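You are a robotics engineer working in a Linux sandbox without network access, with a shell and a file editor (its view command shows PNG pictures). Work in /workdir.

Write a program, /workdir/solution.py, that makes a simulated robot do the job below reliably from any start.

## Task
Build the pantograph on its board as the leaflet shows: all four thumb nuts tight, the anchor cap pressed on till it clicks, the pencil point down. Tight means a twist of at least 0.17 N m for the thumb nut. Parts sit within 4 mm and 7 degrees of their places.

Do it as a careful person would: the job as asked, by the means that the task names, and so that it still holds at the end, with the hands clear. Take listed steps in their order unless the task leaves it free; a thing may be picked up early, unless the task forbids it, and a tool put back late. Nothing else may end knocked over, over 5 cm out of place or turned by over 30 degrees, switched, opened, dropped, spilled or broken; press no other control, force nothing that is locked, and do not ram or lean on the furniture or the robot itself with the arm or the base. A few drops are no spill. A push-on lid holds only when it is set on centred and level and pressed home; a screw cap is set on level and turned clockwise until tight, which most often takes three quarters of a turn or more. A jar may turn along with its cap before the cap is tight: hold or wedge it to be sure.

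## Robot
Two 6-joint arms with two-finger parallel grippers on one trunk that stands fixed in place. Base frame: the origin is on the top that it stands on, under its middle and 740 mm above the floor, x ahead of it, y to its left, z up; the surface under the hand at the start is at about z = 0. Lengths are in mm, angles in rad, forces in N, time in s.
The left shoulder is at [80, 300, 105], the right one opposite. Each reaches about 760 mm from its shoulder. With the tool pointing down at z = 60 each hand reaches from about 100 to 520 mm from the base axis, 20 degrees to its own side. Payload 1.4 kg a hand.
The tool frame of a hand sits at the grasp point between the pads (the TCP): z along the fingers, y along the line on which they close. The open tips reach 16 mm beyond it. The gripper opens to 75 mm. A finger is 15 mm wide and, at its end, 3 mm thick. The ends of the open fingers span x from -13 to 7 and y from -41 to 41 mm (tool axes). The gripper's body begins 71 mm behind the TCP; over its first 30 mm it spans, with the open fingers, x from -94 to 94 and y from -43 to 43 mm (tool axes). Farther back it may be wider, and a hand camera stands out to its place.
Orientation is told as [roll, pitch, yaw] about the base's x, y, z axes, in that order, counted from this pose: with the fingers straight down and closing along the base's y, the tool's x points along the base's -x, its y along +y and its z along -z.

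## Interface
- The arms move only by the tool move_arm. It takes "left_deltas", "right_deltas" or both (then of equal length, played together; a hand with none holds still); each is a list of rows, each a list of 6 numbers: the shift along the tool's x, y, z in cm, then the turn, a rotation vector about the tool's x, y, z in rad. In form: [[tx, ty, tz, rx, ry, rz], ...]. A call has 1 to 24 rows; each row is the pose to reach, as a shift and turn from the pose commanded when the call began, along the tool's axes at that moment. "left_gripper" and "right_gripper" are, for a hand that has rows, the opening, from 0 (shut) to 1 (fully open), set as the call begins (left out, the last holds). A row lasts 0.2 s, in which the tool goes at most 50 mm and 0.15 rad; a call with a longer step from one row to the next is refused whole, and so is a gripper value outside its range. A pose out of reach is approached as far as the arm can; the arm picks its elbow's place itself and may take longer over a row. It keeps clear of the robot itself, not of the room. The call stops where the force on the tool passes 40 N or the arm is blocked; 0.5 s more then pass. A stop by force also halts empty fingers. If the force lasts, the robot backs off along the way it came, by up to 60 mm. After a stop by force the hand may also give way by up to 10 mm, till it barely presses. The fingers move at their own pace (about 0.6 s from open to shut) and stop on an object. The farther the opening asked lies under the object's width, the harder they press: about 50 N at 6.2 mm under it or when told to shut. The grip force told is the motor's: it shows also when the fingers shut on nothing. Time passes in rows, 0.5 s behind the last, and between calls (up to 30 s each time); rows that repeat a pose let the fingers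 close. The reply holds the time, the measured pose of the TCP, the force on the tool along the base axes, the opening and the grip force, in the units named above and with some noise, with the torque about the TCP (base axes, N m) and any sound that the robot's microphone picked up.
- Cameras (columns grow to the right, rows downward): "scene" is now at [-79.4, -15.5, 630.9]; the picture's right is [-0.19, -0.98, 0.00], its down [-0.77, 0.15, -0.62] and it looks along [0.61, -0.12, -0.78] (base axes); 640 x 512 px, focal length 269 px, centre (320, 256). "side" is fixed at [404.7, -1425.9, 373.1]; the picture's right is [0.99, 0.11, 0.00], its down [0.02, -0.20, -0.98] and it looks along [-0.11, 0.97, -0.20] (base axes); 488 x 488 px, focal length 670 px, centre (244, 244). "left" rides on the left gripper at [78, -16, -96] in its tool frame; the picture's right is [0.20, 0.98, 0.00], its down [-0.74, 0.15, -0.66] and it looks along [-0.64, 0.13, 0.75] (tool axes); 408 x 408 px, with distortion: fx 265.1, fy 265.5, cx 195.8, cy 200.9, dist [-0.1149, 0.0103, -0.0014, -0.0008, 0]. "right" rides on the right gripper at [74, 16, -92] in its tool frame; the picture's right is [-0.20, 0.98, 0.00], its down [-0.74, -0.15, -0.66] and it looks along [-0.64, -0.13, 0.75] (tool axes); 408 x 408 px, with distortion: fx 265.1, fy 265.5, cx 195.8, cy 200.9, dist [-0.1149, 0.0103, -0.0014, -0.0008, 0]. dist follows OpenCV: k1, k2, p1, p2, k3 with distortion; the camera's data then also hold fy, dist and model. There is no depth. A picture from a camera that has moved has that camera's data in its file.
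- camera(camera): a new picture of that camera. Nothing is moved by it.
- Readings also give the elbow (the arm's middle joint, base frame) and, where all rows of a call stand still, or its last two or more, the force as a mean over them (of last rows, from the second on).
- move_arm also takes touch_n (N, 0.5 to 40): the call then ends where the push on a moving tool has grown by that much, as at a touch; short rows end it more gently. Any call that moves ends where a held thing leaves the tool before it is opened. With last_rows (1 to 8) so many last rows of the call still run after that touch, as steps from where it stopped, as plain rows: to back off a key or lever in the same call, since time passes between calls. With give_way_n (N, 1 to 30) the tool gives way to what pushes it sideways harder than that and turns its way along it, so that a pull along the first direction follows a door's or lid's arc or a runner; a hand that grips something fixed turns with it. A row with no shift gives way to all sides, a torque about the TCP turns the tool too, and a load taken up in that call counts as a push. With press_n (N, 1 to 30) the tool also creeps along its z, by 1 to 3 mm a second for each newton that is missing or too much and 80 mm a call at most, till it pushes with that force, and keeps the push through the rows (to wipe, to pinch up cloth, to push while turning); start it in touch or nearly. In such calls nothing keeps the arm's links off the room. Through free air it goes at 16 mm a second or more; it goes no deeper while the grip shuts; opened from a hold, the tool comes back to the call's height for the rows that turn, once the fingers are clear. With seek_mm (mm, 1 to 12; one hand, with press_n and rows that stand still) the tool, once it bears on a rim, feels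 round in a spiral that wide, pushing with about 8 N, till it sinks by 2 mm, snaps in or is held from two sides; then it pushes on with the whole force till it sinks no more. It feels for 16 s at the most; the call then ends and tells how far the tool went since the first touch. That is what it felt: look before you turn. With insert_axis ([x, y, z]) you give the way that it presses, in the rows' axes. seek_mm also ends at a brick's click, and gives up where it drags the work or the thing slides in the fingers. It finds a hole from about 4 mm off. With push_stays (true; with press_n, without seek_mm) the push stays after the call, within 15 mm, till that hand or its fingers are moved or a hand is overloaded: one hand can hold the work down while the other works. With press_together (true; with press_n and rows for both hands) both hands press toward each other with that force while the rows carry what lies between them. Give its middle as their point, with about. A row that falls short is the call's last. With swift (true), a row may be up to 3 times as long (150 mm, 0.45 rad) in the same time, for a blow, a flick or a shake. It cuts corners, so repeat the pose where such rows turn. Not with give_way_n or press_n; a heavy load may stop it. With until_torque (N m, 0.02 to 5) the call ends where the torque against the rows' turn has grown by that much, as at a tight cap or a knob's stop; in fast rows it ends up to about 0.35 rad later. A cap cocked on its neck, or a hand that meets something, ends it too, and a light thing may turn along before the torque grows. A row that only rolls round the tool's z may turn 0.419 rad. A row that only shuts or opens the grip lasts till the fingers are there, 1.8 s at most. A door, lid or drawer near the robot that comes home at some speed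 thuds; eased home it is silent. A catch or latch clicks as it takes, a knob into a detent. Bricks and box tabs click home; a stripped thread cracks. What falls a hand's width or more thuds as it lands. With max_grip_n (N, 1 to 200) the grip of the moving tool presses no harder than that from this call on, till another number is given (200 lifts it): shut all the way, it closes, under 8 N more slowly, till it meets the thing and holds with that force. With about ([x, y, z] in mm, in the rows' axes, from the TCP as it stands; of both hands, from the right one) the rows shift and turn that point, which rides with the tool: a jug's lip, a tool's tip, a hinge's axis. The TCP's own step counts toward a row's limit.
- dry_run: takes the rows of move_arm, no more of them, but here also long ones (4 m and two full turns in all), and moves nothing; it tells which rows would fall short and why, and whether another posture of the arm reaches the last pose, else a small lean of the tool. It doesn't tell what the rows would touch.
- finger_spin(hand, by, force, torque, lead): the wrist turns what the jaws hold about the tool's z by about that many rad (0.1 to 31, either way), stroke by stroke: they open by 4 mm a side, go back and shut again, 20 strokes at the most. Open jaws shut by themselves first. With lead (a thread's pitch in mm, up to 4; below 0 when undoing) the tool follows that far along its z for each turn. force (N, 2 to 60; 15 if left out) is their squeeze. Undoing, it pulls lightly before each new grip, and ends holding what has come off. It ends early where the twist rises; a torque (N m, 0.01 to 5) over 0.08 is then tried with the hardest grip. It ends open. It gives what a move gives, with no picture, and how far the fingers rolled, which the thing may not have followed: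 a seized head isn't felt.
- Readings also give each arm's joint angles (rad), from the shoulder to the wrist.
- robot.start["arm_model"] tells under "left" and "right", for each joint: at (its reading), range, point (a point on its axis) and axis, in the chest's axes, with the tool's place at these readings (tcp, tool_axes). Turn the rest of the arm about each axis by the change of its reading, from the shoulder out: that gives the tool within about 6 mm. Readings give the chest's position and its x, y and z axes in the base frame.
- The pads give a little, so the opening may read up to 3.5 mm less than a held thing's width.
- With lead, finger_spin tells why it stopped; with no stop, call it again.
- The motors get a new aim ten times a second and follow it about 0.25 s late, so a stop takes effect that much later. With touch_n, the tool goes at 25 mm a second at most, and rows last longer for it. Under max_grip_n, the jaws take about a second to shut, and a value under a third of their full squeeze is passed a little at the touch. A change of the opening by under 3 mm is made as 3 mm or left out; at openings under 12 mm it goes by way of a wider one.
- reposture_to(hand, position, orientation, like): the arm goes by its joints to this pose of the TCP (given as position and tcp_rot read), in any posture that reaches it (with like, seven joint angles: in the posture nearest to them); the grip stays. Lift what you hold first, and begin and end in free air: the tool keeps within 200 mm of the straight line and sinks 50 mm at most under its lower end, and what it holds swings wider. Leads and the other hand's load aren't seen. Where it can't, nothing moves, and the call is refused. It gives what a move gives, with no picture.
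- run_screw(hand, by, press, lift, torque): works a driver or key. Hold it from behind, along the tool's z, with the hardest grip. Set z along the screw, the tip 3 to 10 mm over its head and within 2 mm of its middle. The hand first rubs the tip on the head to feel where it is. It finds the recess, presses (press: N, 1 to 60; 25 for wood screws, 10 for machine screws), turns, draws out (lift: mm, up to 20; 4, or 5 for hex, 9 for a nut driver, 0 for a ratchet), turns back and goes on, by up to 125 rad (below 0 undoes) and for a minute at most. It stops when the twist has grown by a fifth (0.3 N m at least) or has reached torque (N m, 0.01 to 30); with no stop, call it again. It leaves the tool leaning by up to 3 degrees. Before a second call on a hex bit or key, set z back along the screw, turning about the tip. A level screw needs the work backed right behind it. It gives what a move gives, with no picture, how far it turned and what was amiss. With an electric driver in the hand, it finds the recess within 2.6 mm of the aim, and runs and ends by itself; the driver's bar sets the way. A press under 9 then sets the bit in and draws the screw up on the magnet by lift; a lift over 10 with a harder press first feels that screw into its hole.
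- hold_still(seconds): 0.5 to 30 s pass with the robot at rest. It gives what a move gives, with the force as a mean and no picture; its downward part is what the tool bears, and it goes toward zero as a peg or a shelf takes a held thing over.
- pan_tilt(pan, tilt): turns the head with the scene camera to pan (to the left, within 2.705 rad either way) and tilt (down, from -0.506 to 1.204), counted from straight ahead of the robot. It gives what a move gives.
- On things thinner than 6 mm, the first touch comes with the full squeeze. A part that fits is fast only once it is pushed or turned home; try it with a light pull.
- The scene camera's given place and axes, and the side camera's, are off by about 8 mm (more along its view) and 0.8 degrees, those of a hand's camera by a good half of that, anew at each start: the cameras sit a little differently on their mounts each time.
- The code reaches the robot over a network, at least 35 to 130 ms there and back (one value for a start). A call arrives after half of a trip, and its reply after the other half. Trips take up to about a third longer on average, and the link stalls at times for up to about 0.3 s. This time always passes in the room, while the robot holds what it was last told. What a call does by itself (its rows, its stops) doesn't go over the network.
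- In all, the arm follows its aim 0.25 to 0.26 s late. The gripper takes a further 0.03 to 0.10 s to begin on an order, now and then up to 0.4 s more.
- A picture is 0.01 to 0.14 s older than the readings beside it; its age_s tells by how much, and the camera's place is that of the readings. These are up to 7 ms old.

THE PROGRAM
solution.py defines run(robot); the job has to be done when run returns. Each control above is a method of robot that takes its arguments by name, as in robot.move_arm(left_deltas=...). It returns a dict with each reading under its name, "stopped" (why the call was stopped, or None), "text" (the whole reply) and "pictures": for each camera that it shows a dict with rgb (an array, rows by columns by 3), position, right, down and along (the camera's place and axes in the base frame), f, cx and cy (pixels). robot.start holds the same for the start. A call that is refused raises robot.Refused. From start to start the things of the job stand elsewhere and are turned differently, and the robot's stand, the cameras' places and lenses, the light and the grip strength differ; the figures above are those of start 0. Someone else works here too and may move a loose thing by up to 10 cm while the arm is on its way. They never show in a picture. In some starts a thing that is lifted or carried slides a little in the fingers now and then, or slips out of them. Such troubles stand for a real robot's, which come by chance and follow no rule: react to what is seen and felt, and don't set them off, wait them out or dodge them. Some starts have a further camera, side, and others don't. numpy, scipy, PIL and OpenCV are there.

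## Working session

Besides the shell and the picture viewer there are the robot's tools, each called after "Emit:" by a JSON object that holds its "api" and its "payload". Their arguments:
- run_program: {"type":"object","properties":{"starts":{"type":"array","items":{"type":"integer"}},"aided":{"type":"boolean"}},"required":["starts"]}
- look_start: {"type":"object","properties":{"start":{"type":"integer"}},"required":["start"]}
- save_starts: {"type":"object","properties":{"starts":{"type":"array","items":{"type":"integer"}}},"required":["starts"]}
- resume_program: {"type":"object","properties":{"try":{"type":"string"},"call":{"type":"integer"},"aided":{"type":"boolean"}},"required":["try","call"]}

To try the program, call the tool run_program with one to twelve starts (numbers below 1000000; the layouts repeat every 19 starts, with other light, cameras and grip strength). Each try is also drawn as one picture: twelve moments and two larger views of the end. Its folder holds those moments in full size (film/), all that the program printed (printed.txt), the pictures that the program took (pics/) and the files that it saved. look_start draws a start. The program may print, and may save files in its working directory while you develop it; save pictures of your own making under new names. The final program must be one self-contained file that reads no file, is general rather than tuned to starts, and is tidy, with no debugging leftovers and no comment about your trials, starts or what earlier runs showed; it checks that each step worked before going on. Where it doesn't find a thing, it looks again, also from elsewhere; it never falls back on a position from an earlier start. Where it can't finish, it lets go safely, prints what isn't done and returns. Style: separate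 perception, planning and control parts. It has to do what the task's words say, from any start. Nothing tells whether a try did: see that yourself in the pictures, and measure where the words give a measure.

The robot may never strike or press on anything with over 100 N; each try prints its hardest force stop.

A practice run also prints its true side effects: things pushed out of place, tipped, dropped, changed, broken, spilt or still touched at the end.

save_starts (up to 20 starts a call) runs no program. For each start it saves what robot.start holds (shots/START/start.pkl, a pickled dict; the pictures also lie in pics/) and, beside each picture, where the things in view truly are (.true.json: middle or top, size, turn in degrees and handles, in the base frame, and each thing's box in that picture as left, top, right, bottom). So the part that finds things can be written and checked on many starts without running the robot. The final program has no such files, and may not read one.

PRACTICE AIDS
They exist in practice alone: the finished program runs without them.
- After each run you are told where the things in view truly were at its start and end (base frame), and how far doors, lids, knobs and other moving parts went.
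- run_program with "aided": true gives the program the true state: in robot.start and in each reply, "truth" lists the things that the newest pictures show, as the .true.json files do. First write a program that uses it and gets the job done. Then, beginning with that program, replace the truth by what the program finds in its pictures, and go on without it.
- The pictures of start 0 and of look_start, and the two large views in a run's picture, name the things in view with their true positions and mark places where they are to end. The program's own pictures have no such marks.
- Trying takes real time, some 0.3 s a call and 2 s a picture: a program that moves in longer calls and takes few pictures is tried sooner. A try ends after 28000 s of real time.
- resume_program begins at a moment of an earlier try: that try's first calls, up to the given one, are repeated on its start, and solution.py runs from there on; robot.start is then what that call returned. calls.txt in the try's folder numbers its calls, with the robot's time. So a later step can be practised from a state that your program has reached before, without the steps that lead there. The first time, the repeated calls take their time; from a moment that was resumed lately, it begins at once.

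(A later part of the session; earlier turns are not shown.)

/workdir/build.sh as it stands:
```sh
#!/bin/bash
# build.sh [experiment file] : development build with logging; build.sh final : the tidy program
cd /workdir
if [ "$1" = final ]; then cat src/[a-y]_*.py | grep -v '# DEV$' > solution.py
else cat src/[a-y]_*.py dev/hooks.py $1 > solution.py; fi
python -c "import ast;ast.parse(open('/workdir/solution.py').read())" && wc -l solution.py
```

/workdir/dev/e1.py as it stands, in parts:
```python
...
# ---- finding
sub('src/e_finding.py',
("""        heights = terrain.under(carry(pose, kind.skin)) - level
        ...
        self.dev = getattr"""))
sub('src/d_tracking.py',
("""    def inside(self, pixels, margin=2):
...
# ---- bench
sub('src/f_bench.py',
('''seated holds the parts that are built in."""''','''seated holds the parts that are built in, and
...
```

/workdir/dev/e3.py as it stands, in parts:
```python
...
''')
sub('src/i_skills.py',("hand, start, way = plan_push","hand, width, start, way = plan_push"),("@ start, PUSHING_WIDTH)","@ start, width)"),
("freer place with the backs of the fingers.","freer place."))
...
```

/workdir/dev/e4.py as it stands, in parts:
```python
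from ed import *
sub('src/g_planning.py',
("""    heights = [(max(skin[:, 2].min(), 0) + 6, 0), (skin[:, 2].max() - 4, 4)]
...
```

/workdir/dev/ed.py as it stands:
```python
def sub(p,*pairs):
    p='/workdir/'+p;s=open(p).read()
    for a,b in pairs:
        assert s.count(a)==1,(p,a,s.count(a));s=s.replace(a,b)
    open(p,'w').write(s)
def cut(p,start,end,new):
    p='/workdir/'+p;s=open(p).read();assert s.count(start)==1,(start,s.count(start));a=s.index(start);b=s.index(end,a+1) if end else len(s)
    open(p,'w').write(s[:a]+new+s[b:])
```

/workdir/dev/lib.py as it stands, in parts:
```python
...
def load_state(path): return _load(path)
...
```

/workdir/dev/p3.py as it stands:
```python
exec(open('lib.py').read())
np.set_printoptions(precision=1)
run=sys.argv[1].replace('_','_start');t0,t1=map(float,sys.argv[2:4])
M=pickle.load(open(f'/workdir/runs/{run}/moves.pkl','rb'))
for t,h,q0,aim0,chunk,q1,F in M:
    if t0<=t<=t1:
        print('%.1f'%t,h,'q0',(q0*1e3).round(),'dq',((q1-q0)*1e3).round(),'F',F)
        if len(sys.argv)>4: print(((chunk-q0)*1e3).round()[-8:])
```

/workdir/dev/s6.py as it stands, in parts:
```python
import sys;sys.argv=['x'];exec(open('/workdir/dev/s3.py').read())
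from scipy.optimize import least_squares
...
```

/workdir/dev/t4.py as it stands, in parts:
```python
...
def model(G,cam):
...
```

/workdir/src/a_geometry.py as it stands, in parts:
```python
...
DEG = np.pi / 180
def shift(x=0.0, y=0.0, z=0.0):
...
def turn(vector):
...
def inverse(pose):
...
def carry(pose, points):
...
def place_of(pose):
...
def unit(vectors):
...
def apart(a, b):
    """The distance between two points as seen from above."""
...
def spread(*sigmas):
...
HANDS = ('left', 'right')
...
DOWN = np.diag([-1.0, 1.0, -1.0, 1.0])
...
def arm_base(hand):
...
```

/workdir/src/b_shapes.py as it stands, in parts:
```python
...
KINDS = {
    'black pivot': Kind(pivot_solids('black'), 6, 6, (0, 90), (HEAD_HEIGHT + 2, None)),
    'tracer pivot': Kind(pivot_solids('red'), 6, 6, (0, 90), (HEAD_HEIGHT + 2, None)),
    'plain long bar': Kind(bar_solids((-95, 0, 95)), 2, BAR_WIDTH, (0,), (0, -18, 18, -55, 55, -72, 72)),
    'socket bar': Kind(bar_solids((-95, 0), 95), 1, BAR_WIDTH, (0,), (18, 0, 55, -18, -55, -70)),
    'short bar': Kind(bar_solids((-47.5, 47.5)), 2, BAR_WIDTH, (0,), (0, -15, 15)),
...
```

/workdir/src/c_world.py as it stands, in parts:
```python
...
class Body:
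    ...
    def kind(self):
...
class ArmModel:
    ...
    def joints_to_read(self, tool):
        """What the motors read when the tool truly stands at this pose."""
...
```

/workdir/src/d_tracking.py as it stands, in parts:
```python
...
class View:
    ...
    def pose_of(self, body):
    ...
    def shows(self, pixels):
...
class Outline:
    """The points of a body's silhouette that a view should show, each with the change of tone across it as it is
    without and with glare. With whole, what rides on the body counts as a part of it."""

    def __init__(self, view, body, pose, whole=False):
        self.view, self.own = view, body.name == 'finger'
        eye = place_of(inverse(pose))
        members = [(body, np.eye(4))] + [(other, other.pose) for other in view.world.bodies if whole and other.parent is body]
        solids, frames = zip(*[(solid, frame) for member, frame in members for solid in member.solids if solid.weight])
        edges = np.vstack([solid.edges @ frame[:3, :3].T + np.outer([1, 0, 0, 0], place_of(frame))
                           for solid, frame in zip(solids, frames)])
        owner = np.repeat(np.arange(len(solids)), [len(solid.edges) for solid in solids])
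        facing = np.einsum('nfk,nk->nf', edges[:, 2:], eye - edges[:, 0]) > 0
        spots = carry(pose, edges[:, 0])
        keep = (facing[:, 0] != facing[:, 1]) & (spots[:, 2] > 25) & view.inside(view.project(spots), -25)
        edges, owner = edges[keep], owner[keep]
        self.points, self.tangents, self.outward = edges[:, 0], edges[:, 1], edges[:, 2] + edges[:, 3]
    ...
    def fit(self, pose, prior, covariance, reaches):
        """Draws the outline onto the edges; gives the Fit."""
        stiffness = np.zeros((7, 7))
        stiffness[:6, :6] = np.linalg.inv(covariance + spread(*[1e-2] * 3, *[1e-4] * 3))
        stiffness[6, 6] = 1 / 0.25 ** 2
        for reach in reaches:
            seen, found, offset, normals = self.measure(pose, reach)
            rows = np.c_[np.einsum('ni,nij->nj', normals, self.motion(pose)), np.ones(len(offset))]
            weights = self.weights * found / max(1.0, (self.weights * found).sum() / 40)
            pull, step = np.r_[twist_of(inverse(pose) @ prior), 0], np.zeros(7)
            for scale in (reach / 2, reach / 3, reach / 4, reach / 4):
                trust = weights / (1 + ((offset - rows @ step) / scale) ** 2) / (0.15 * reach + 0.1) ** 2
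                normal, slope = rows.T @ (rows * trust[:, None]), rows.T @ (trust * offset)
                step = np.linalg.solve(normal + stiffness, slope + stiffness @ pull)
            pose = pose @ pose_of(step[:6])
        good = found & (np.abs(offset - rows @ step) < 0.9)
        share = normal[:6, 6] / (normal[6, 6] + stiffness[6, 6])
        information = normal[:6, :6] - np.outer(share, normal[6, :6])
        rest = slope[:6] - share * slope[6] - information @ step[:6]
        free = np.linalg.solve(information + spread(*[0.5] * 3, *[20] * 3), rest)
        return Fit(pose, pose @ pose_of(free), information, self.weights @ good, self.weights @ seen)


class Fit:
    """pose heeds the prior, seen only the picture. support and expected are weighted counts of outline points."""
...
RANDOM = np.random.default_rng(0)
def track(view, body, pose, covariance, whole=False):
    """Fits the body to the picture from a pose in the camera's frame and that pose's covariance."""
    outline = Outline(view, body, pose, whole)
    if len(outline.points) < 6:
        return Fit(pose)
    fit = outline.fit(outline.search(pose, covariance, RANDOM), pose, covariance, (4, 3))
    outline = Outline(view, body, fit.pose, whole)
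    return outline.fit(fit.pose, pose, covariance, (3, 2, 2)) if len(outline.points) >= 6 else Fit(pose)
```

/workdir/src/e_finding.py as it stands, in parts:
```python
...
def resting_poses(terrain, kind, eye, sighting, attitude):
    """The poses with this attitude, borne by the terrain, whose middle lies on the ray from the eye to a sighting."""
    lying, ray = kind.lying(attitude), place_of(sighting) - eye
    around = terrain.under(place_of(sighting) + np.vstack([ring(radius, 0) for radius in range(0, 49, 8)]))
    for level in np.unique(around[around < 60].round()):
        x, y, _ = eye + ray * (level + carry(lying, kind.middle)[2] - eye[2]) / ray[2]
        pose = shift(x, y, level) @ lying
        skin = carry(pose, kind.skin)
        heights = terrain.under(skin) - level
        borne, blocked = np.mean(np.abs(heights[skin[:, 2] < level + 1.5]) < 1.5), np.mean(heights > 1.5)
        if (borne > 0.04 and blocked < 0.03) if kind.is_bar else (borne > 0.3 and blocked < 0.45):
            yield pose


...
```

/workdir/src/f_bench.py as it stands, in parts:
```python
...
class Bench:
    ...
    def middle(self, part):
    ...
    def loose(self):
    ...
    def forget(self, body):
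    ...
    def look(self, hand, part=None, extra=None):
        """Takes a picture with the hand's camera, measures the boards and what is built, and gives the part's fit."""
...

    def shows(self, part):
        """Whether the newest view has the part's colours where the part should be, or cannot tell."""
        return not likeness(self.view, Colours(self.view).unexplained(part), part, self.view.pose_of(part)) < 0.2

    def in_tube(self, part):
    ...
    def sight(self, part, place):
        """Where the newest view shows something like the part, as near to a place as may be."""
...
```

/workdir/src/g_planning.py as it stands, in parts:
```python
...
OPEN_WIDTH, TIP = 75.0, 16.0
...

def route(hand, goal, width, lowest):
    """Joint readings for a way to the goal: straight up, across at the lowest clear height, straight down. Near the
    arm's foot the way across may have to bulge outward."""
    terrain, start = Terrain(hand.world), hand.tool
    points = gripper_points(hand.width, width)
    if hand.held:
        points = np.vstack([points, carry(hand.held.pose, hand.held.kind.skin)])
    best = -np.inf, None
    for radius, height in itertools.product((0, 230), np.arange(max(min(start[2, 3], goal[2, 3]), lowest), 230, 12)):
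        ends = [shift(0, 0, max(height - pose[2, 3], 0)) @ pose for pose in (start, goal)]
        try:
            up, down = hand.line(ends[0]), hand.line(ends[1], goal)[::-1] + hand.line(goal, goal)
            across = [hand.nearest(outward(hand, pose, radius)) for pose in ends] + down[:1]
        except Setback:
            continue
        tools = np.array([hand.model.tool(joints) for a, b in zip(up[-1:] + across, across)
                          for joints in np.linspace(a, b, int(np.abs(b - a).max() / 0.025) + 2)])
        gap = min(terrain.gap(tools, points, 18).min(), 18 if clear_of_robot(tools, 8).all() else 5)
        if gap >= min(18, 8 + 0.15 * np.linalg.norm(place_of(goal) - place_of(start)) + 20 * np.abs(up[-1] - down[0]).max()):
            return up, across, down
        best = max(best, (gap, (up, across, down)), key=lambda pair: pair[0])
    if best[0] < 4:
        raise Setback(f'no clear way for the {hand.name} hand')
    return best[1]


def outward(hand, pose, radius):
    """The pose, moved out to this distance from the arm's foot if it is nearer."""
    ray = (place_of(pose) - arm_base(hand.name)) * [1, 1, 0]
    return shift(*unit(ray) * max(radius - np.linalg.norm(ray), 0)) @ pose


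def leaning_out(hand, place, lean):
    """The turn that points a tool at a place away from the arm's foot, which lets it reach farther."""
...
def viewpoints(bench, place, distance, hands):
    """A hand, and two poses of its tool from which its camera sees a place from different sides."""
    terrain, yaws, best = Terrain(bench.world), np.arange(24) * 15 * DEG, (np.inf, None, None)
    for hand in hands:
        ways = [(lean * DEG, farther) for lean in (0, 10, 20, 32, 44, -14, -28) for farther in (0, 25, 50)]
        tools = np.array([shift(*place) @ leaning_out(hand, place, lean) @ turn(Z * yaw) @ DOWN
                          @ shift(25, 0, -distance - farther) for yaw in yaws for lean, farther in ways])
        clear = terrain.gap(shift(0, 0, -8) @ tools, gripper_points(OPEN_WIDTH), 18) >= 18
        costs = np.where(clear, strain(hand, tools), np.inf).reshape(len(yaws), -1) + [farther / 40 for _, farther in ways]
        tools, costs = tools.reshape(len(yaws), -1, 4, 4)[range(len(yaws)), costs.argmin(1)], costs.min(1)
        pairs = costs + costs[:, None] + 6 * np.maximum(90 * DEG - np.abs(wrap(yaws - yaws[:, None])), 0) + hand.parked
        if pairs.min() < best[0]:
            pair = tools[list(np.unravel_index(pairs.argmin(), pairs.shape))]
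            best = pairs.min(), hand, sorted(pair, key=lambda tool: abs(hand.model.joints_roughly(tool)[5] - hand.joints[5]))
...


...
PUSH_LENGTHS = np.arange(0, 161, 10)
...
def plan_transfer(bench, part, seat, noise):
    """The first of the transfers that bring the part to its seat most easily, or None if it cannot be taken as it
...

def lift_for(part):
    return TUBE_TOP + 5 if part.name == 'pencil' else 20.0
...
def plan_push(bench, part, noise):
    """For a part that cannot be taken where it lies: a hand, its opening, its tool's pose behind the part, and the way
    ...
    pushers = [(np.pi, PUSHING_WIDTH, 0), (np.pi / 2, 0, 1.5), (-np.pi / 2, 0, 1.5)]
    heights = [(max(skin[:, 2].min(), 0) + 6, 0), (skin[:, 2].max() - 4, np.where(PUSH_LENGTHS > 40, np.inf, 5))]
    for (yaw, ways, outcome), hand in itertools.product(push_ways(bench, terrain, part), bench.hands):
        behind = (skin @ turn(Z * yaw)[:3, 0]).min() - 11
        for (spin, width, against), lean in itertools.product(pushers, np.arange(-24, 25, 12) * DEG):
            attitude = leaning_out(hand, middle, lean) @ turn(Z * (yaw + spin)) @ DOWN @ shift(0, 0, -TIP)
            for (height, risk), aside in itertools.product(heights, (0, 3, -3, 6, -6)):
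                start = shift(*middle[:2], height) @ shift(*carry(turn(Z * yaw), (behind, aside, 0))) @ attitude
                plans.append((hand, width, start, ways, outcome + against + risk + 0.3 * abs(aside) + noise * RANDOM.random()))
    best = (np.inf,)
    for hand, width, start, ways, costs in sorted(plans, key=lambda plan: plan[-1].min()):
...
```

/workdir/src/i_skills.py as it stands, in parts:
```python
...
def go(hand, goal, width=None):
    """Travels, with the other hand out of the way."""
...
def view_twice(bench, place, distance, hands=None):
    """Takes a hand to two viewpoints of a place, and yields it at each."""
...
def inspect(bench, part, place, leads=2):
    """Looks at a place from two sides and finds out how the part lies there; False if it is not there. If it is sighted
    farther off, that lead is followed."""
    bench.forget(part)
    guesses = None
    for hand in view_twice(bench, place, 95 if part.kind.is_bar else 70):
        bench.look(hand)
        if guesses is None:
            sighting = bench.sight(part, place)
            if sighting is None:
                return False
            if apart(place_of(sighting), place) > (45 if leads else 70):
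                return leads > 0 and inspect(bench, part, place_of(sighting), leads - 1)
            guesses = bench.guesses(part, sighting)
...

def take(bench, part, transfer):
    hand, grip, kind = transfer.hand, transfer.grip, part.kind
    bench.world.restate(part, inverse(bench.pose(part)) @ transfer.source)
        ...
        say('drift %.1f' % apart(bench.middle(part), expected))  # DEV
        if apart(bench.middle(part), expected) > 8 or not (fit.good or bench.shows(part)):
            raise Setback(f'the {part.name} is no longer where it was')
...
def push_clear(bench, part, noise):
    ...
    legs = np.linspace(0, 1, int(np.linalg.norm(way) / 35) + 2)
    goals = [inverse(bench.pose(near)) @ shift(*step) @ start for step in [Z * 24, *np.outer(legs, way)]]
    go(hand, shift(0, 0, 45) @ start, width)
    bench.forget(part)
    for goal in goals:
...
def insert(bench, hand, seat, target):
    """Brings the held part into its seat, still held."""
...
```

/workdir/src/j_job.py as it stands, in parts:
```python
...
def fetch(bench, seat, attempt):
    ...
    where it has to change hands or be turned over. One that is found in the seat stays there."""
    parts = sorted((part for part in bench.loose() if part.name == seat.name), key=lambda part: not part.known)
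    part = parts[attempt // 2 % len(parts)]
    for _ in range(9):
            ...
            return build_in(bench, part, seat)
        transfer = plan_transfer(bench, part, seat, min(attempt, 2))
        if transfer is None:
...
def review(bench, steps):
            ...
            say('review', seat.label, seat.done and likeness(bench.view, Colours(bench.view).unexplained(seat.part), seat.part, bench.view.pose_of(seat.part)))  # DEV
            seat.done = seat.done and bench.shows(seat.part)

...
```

View /workdir/tmp/s.png

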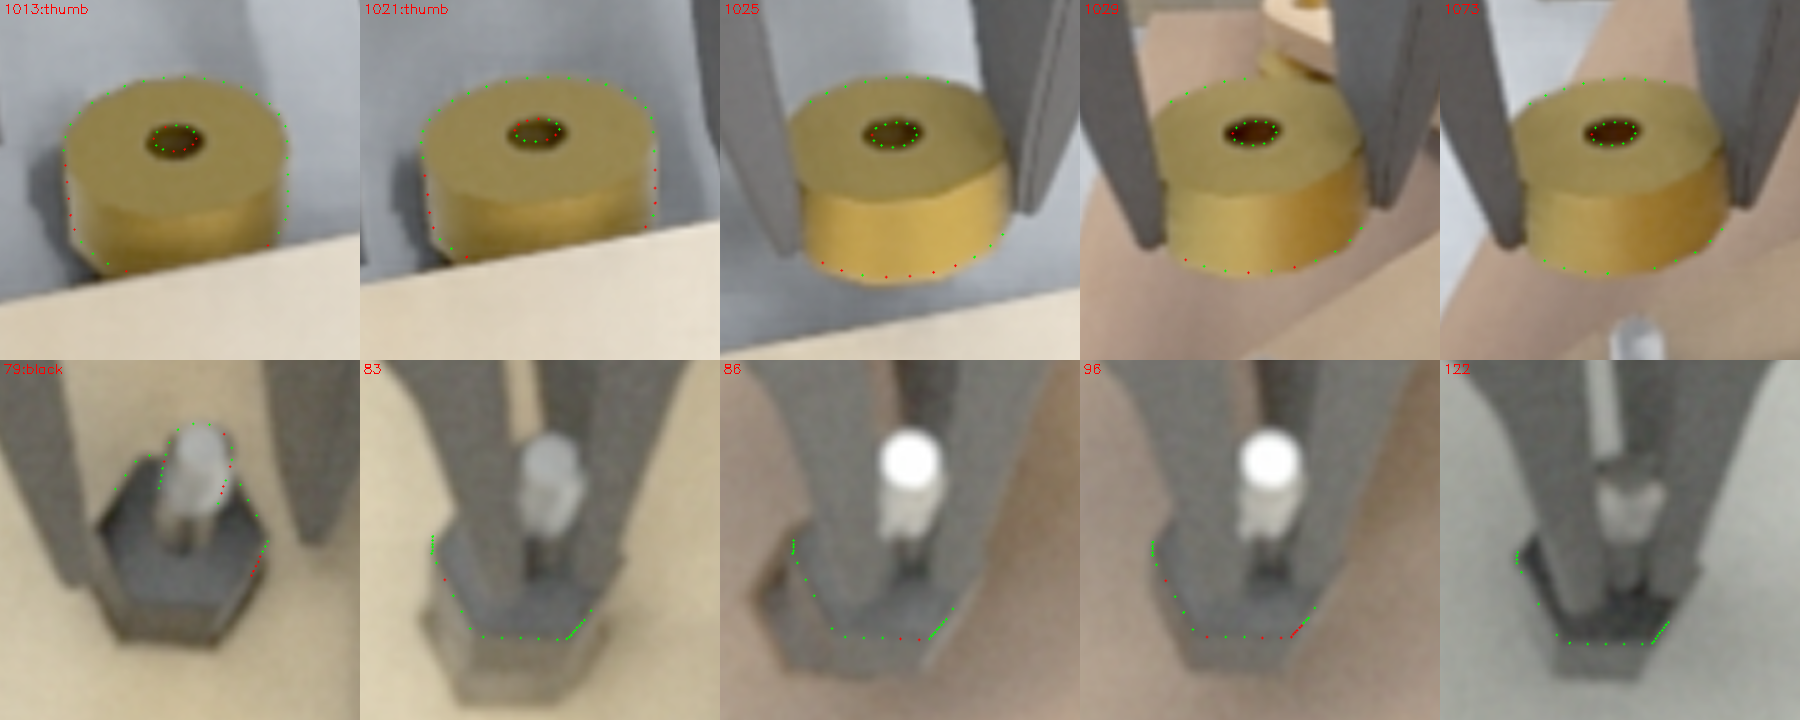

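```bash
cd /workdir/dev; cat > /tmp/e2.py <<'E'
import sys; sys.path.insert(0,'/workdir/dev')
from ed import *
sub('src/d_tracking.py',
("""    outline = Outline(view, body, pose, whole)
    if len(outline.points) < 6:
        return Fit(pose)
    fit = outline.fit(outline.search""","""    outline = Outline(view, body, pose, whole)
    if len(outline.points) < 6:
        return Fit(pose)
    covariance = covariance * outline.telling
    fit = outline.fit(outline.search"""),
("""        self.view, self.own = view, body.name == 'finger'
""","""        self.view, self.own = view, body.name == 'finger'
        freedoms = np.r_[np.ones(5), body.name not in KINDS or body.kind.turns > 0]
        self.telling = np.outer(freedoms, freedoms)
"""),
("""        information = normal[:6, :6] - np.outer(share, normal[6, :6])
""","""        information = (normal[:6, :6] - np.outer(share, normal[6, :6])) * self.telling
"""),
("spread(*[0.5] * 3, *[20] * 3), rest)","spread(*[0.5] * 3, *[20] * 3), rest * np.diag(self.telling))"),
("With whole, what rides on the body counts as a part of it.","With whole, what rides on the body counts as a part of it. A round part's outline\n    tells nothing of its spin."))
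sub('src/g_planning.py',
("""def route(hand, goal, width, lowest):
    \"\"\"Joint readings for a way to the goal: straight up, across at the lowest clear height, straight down. Near the
    arm's foot the way across may have to bulge outward.""","""def route(hand, goal, width, lowest):
    \"\"\"Joint readings for a way to the goal: straight up, across at the lowest clear height, straight down. Near the
    mast or the arm's foot the way across may have to bulge outward."""),
("""from the arm's foot if it is nearer.\"\"\"
    ray = (place_of(pose) - arm_base(hand.name)) * [1, 1, 0]
    return shift(*unit(ray) * max(radius - np.linalg.norm(ray), 0)) @ pose
""","""from the mast and from the arm's foot if it is nearer.\"\"\"
    for post in (-60 * X, arm_base(hand.name)):
        ray = (place_of(pose) - post) * [1, 1, 0]
        pose = shift(*unit(ray) * max(radius - np.linalg.norm(ray), 0)) @ pose
    return pose
"""),
("""    \"\"\"A hand, and two poses of its tool from which its camera sees a place from different sides.\"\"\"""",
 """    \"\"\"A hand, and two poses of its tool from which its camera sees a place from different sides. They are not the same
    each time.\"\"\""""),
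("""costs.argmin(1)], costs.min(1)
""","""costs.argmin(1)], costs.min(1)
        costs += 0.6 * RANDOM.random(len(yaws))
"""),
("""    heights = [(max(skin[:, 2].min(), 0) + 6, 0), (skin[:, 2].max() - 4, np.where(PUSH_LENGTHS > 40, np.inf, 5))]
""","""    low, top = max(skin[:, 2].min(), 0), skin[:, 2].max()
    heights = ([(low - 2, 0), (low + 3.5, 3)] if part.kind.is_bar else
               [(low + 6, 0), (top - 4, np.where(PUSH_LENGTHS > 40, np.inf, 5))])
"""),
("""        behind = (skin @ turn(Z * yaw)[:3, 0]).min() - 11
        for (spin, width, against), lean in itertools.product(pushers, np.arange(-24, 25, 12) * DEG):
            attitude = leaning_out(hand, middle, lean) @ turn(Z * (yaw + spin)) @ DOWN @ shift(0, 0, -TIP)
            for (height, risk), aside in itertools.product(heights, (0, 3, -3, 6, -6)):
                start = shift(*middle[:2], height) @ shift(*carry(turn(Z * yaw), (behind, aside, 0))) @ attitude
                plans.append((hand, width, start, ways, outcome + against + risk + 0.3 * abs(aside) + noise * RANDOM.random()))
""","""        heading = turn(Z * yaw)
        for (spin, width, against), lean, (height, risk) in itertools.product(pushers, np.arange(-36, 25, 12) * DEG, heights):
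            attitude = leaning_out(hand, middle, lean) @ turn(Z * (yaw + spin)) @ DOWN @ shift(0, 0, -TIP)
            overhang = max(-attitude[:3, 2] @ heading[:3, 0], 0) / -attitude[2, 2]
            behind = (skin @ heading[:3, 0] - overhang * np.maximum(skin[:, 2] - height, 0)).min() - 11
            for aside in (0, 3, -3, 6, -6):
                start = shift(*middle[:2], height) @ shift(*carry(heading, (behind, aside, 0))) @ attitude
                plans.append((hand, width, start, ways, outcome + against + risk + 0.3 * abs(aside) + noise * RANDOM.random()))
"""))
sub('src/e_finding.py',
("""whose middle lies on the ray from the eye to a sighting.\"\"\"
    lying, ray = kind.lying(attitude), place_of(sighting) - eye
""","""whose middle lies on the ray from the eye to a sighting.
    A bar that fits nowhere is taken to lie where it fits best.\"\"\"
    lying, ray, ways = kind.lying(attitude), place_of(sighting) - eye, []
    least_borne, most_blocked = (0.04, 0.03) if kind.is_bar else (0.3, 0.45)
"""),
("""        if (borne > 0.04 and blocked < 0.03) if kind.is_bar else (borne > 0.3 and blocked < 0.45):
            yield pose
""","""        ways.append((max(least_borne - borne, blocked - most_blocked), pose))
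    ways.sort(key=lambda way: way[0])
    return [pose for rank, (misfit, pose) in enumerate(ways) if misfit < 0 or (kind.is_bar and ways[0][0] >= 0 and rank < 2)]
"""))
sub('src/f_bench.py',
("""    def shows(self, part):
""","""    def shows(self, part, least=0.2):
"""),
("self.view.pose_of(part)) < 0.2\n","self.view.pose_of(part)) < least\n"))
sub('src/i_skills.py',
("""    farther off, that lead is followed.\"\"\"
    bench.forget(part)
    guesses = None
    for hand in view_twice(bench, place, 95 if part.kind.is_bar else 70):
        bench.look(hand)
        if guesses is None:
            sighting = bench.sight(part, place)
            if sighting is None:
                return False
            if apart(place_of(sighting), place) > (45 if leads else 70):
""","""    farther off, or only from the second side, that lead is followed.\"\"\"
    bench.forget(part)
    guesses = None
    for second, hand in enumerate(view_twice(bench, place, 95 if part.kind.is_bar else 70)):
        bench.look(hand)
        if guesses is None:
            sighting = bench.sight(part, place)
            if sighting is None:
                continue
            if second or apart(place_of(sighting), place) > (45 if leads else 70):
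"""),
("""def take(bench, part, transfer):
""","""def take(bench, part, transfer, wary):
    \"\"\"Grips a part and lifts it. Unless wary, the hand goes on even if its camera cannot make the part out.\"\"\"
"""),
("or not (fit.good or bench.shows(part)):","or (wary and not fit.good and not bench.shows(part)):"))
sub('src/j_job.py',
("""    parts = sorted((part for part in bench.loose() if part.name == seat.name), key=lambda part: not part.known)
""","""    parts = sorted((part for part in bench.loose() if part.name == seat.name), key=functools.partial(hardship, bench))
"""),
("min(attempt, 2))","min(attempt, 4))"),
("take(bench, part, transfer)","take(bench, part, transfer, attempt < 4)"),
("bench.shows(seat.part)","bench.shows(seat.part, 0.0)"))
sub('src/g_planning.py',
("""def lift_for(part):""","""def hardship(bench, part):
    \"\"\"Of equal parts, those that are lost or lie close to an arm's foot are left for last.\"\"\"
    return -min(*(apart(bench.middle(part), arm_base(hand)) for hand in HANDS), 170) if part.known else 0


def lift_for(part):"""))
E
python3 /tmp/e2.py; cd ..; ./build.sh; grep -n "take(" exp/*.py | head; ls runs/039_start73/state*; cat res.sh exp/res.py
```

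```text
2618 solution.py
exp/common.py:6:    take(bench, part, tr)
exp/e1.py:13:            take(bench, part, tr)
exp/e3.py:6:    take(bench, part, tr)
runs/039_start73/state105.pkl
runs/039_start73/state1112.pkl
runs/039_start73/state141.pkl
runs/039_start73/state178.pkl
runs/039_start73/state18.pkl
runs/039_start73/state225.pkl
runs/039_start73/state449.pkl
runs/039_start73/state522.pkl
runs/039_start73/state59.pkl
#!/bin/bash
# res.sh RUN_S CALL [steps end] : build a program that resumes from a checkpoint
cd /workdir
cat > exp/res.py <<X
def run(robot):
    robot = Counting(robot)
    bench = restore(robot, '/workdir/runs/${1/_/_start}/state$2.pkl')
    try:
        work(bench, bench.steps[:${3:-99}])
    except Setback as s:
        tell('STOP', s)
    checkpoint(bench)
X
./build.sh exp/res.py
def run(robot):
    robot = Counting(robot)
    bench = restore(robot, '/workdir/runs/030_start5/state349.pkl')
    try:
        work(bench, bench.steps[:9])
    except Setback as s:
        tell('STOP', s)
    checkpoint(bench)
```

```bash
cd /workdir/dev; cat > g8.py <<'E'
from lib import *
os.chdir('/tmp')
def say(*a): print(*a)
b=load_state('/workdir/runs/039_start73/state225.pkl')
bars=sorted([p for p in b.loose() if p.name=='short bar'],key=functools.partial(hardship,b));print([b.middle(p) for p in bars])
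t=time.time();print(plan_transfer(b,bars[0],b.steps[5],0),time.time()-t)
b.forget(bars[0]);b.forget([p for p in b.loose() if p.name=='socket bar'][0])
part=bars[1];print(plan_transfer(b,part,b.steps[7],0))
for k in range(4):
    t=time.time();hand,w,start,way=plan_push(b,part,1+k);print(time.time()-t,hand.model.joints_to_read(start),hand.model.joints_to_read(shift(0,0,45)@start))
    try: r=route(hand,shift(0,0,45)@start,w,0);print([len(x) for x in r],r[2][-1])
    except Setback as e: print(e)
    p0=part.pose;part.pose=inverse(b.pose(part.parent))@shift(*way)@b.pose(part);plan_transfer(b,part,b.steps[7],0);part.pose=p0
E
python3 g8.py
```

```text
[array([232.16, 308.53,  30.  ]), array([175.2 , 314.23,  30.  ])]
<lib.Transfer object at 0x7f57f7909eb0> 0.0771639347076416
None
5.255701780319214 [ 0.35  0.08  0.75 -0.19  0.13  1.19] [ 0.35 -0.01  0.65  0.01  0.13  1.19]
[1, 3, 2] [ 0.37 -0.19  0.7  -0.06  0.11  1.15]
4.980423212051392 [ 0.35  0.08  0.75 -0.19  0.13  1.19] [ 0.35 -0.01  0.65  0.01  0.13  1.19]
[1, 3, 2] [ 0.37 -0.19  0.7  -0.06  0.11  1.15]
7.018669366836548 [ 0.34  0.08  0.76 -0.19  0.12  1.2 ] [ 0.34 -0.01  0.65  0.01  0.12  1.2 ]
[1, 3, 2] [ 0.36 -0.22  0.71 -0.06  0.1   1.16]
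4.8523149490356445 [ 0.35  0.08  0.75 -0.19  0.13  1.19] [ 0.35 -0.01  0.65  0.01  0.13  1.19]
[1, 3, 2] [ 0.37 -0.19  0.7  -0.06  0.11  1.15]
```

```bash
cd /workdir/dev; sed -i 's/^def say.*/import lib; lib.say=print/' g8.py; python3 g8.py
```

```text
[array([232.16, 308.53,  30.  ]), array([175.2 , 314.23,  30.  ])]
PLAN short bar cost 1.3 take 0.5 direct 1.3 left final grip [ 0.  0. 14.] lean -0 q [ 0.27 -0.29  0.84 -0.53  0.    1.2 ] [-1.01  0.73 -0.42 -0.29 -0.01  0.27]
<lib.Transfer object at 0x7f705cea9eb0> 0.10705947875976562
None
PUSH short bar cost 12.4 left width 0 from [175.2  314.23  30.  ] tip [-30.24   2.71  24.  ] z [-0.58 -0.07 -0.81] by [79.68 -7.14  0.  ]
6.532471418380737 [ 0.35  0.08  0.75 -0.19  0.13  1.19] [ 0.35 -0.01  0.65  0.01  0.13  1.19]
[1, 3, 2] [ 0.37 -0.19  0.7  -0.06  0.11  1.15]
PLAN short bar cost 1.1 take 0.6 direct 1.1 left final grip [ 0.  0. 14.] lean -0 q [ 0.24 -0.19  0.77 -0.55  0.    1.23] [-1.07  0.36  0.11 -0.46 -0.01 -1.25]
PUSH short bar cost 11.8 left width 0 from [175.2  314.23  30.  ] tip [-30.24   2.71  24.  ] z [-0.58 -0.07 -0.81] by [79.68 -7.14  0.  ]
4.498680114746094 [ 0.35  0.08  0.75 -0.19  0.13  1.19] [ 0.35 -0.01  0.65  0.01  0.13  1.19]
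[1, 3, 2] [ 0.37 -0.19  0.7  -0.06  0.11  1.15]
PLAN short bar cost 1.1 take 0.6 direct 1.1 left final grip [ 0.  0. 14.] lean -0 q [ 0.24 -0.19  0.77 -0.55  0.    1.23] [-1.07  0.36  0.11 -0.46 -0.01 -1.25]
PUSH short bar cost 12.8 left width 0 from [175.2  314.23  30.  ] tip [-30.51  -0.28  24.  ] z [-0.58 -0.07 -0.81] by [79.68 -7.14  0.  ]
5.0696961879730225 [ 0.34  0.08  0.76 -0.19  0.12  1.2 ] [ 0.34 -0.01  0.65  0.01  0.12  1.2 ]
[1, 3, 2] [ 0.36 -0.22  0.71 -0.06  0.1   1.16]
PLAN short bar cost 1.1 take 0.6 direct 1.1 left final grip [ 0.  0. 14.] lean -0 q [ 0.24 -0.19  0.77 -0.55  0.    1.23] [-1.07  0.36  0.11 -0.46 -0.01 -1.25]
PUSH short bar cost 12.3 left width 0 from [175.2  314.23  30.  ] tip [-30.24   2.71  24.  ] z [-0.58 -0.07 -0.81] by [79.68 -7.14  0.  ]
5.551490783691406 [ 0.35  0.08  0.75 -0.19  0.13  1.19] [ 0.35 -0.01  0.65  0.01  0.13  1.19]
[1, 3, 2] [ 0.37 -0.19  0.7  -0.06  0.11  1.15]
PLAN short bar cost 1.1 take 0.6 direct 1.1 left final grip [ 0.  0. 14.] lean -0 q [ 0.24 -0.19  0.77 -0.55  0.    1.23] [-1.07  0.36  0.11 -0.46 -0.01 -1.25]
```

```bash
cd /workdir; ./res.sh 039_73 225 8
```

```text
2626 solution.py
```

Emit:
{"api": "resume_program", "payload": {"try": "039_start73", "call": 225, "aided": true}}

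```text
start 73: the program ran to its end; ended at 761 s after 220 calls; force stops 0; side effects: none; picture: runs/040_start73/film.png
truly, at the start (base frame, mm): pantograph board middle [286.0, -16.0, 23.0], turned -88.0 degrees; pivot middle [259.0, -265.0, 34.0], turned -90.0 degrees; pivot middle [376.0, -320.0, 21.0], turned -43.0 degrees; pivot middle [259.0, -377.0, 34.0], turned -90.0 degrees; tracer pivot middle [260.0, -433.0, 34.0], turned -90.0 degrees; plain long bar middle [340.0, 298.0, 30.0], turned -94.0 degrees; socket bar middle [284.0, 302.0, 37.0], turned -94.0 degrees; short bar middle [228.0, 307.0, 30.0], turned -94.0 degrees; short bar middle [172.0, 311.0, 30.0], turned -94.0 degrees; thick pencil middle [330.0, -377.0, 44.0], turned -90.0 degrees; thumb nut middle [302.0, -238.0, 25.0], turned 140.0 degrees; thumb nut middle [223.0, -349.0, 25.0], turned 91.0 degrees; thumb nut middle [376.0, -365.0, 9.0], turned -82.0 degrees; thumb nut middle [222.0, -484.0, 7.0], turned -166.0 degrees; anchor cap middle [316.0, -538.0, 9.0], turned -119.0 degrees; bar board middle [256.0, 305.0, 13.0], turned -94.0 degrees
truly, at the end (base frame, mm): pantograph board middle [286.0, -16.0, 23.0], turned -88.0 degrees; pivot middle [288.0, 51.0, 32.0], turned -88.0 degrees; pivot middle [358.0, -13.0, 32.0], turned -28.0 degrees; pivot middle [293.0, -83.0, 32.0], turned -28.0 degrees; tracer pivot middle [224.0, -18.0, 32.0], turned 32.0 degrees; plain long bar middle [288.0, 52.0, 33.0], turned 137.0 degrees; socket bar middle [293.0, -83.0, 48.0], turned -133.0 degrees; short bar middle [258.0, -50.0, 33.0], turned 137.0 degrees; short bar middle [256.0, 17.0, 41.0], turned -133.0 degrees; thick pencil middle [330.0, -377.0, 44.0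], turned -90.0 degrees; thumb nut middle [302.0, -238.0, 25.0], turned 140.0 degrees; thumb nut middle [223.0, -349.0, 25.0], turned 91.0 degrees; thumb nut middle [376.0, -365.0, 9.0], turned -82.0 degrees; thumb nut middle [222.0, -484.0, 7.0], turned -166.0 degrees; anchor cap middle [316.0, -538.0, 9.0], turned -119.0 degrees; leaflet middle [515.0, -17.0, 133.0], turned -91.0 degrees
414 DONE short bar from the tracer to the right place 0
448 SETBACK the left arm was stopped: stopped in row 5 (left hand): the held thing left the tool; the commanded pose is no
522 DONE socket bar from the top to the pencil place 1
605 SETBACK the left arm has fallen short
760 DONE short bar from the left to the tracer place 1
```

```bash
cd /workdir/dev; ./lg 040_73 522 700 'line up|drift|CHECK|offset|look' 260; python3 p3.py 040_73 550 606 | cut -c1-200
```

```text
 522.3 c344 SEATED socket bar [ 0.73 -0.32 -0.19 -2.05 0.17 -2.3 ] true-est [0.4 0.3] low 37.0/36.8 tilt 0/0
 522.3 c344 DONE socket bar from the top to the pencil place 1
 558.1 c354 guesses 2 [1. 1. 1. 1.] 0.95 S0 z25 [((0.9), 0.89)] | 0.82 u4 z18 [((0.84), 0.79)]
 564.5 c356 guesses 2 [2. 2. 2. 2.] 0.99 S0 z25 [((0.9), 0.89), ((0.97), 0.94)] | 0.89 u3 z25 [((0.84), 0.79), ((0.97), 0.94)]
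 564.5 c356 ADOPTED short bar true-est [0.3 1.5] low 26.0/26.0 tilt 0/0
 564.5 c356 PUSH short bar cost 11.8 left width 0 from [175.82 313.47 30.05] tip [-29.16 2.6 23.95] z [-0.58 -0.07 -0.81] by [79.68 -7.12 0. ]
 605.0 c362 SHORT ["left hand out of reach, approached as far as the arm can: row 12 (row 12: the arm would meet the robot's body; short by 8.0 mm and 0.017 rad)"] [ 0.37 -0.21 0.71 -0.06 0.11 1.16]
 605.0 c362 SETBACK the left arm has fallen short
 640.3 c374 guesses 2 [1. 1. 1. 1.] 0.95 S0 z25 [((0.89), 0.88)] | 0.77 u5 z19 [((0.73), 0.82)]
 646.2 c376 guesses 2 [2. 2. 2. 2.] 0.98 S0 z25 [((0.89), 0.88), ((0.97), 0.94)] | 0.86 u6 z24 [((0.73), 0.82), ((0.97), 0.93)]
 646.2 c376 ADOPTED short bar true-est [0.4 1.9] low 26.0/26.0 tilt 0/0
 646.2 c376 PUSH short bar cost 12.7 left width 0 from [175.77 313.04 30.02] tip [-28.71 5.58 23.97] z [-0.58 -0.07 -0.81] by [79.68 -7.12 0. ]
553.8 right q0 [ 428.  385. -566. -484.  -19. -145.] dq [ 782.  110.  -92. -155.   14.  -83.] F [-1.6 -6.1 -3.7 -0.1 -0.1 -0. ]
558.1 right q0 [1210.  495. -659. -639.   -6. -228.] dq [ 176.  -31.  559. -544.   -8.  -19.] F [ 0.2 -2.1 -0.5  0.1  0.  -0. ]
564.5 right q0 [ 1386.   464.  -100. -1183.   -14.  -247.] dq [  62. -112.  143.  -16.  -39. 1794.] F [ 0.3  1.6  0.1  0.   0.  -0. ]
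576.7 right q0 [ 1448.   352.    43. -1199.   -52.  1547.] dq [  -5.    4. -402.  392.    6.    6.] F [-0.2 -1.5  0.   0.   0.   0. ]
581.7 right q0 [1442.  356. -358. -807.  -46. 1553.] dq [-860.  -58.   35.  220.  -15. -432.] F [ 1.9  2.3 -0.8  0.1 -0.1  0. ]
586.7 right q0 [ 582.  298. -323. -587.  -62. 1121.] dq [-887.  -85.   14.  219.  -12. -427.] F [ 2.5  0.3  0.6 -0.  -0.   0.1]
591.6 right q0 [-305.  213. -309. -368.  -74.  693.] dq [-849.  -68.    1.  209.  -10. -408.] F [ 1.8 -1.5  0.9 -0.1 -0.   0. ]
596.4 right q0 [-1154.   145.  -309.  -159.   -83.   286.] dq [-458.   92.  203.   -1.   23. -191.] F [ 1.  -0.7  0.7 -0.   0.   0. ]
605.0 left q0 [1650.  228.  -81. -133.   14.   10.] dq [-1218.  -417.   753.    77.   102.  1107.] F [ 3.2  2.2  0.6 -0.  -0.1  0. ]
```

```bash
cd /workdir/dev; python3 - <<'E'
from ed import *
sub('src/i_skills.py',
("""    goals = [inverse(bench.pose(near)) @ shift(*step) @ start for step in [Z * 24, *np.outer(legs, way)]]
    go(hand, shift(0, 0, 45) @ start, width)
""","""    tools = [start @ shift(0, 0, -26)] + [shift(*step) @ start for step in np.outer(legs, way)]
    goals = [inverse(bench.pose(near)) @ tool for tool in tools]
    go(hand, start @ shift(0, 0, -50), width)
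"""))
E
cd ..; ./build.sh
```

```text
2619 solution.py
```

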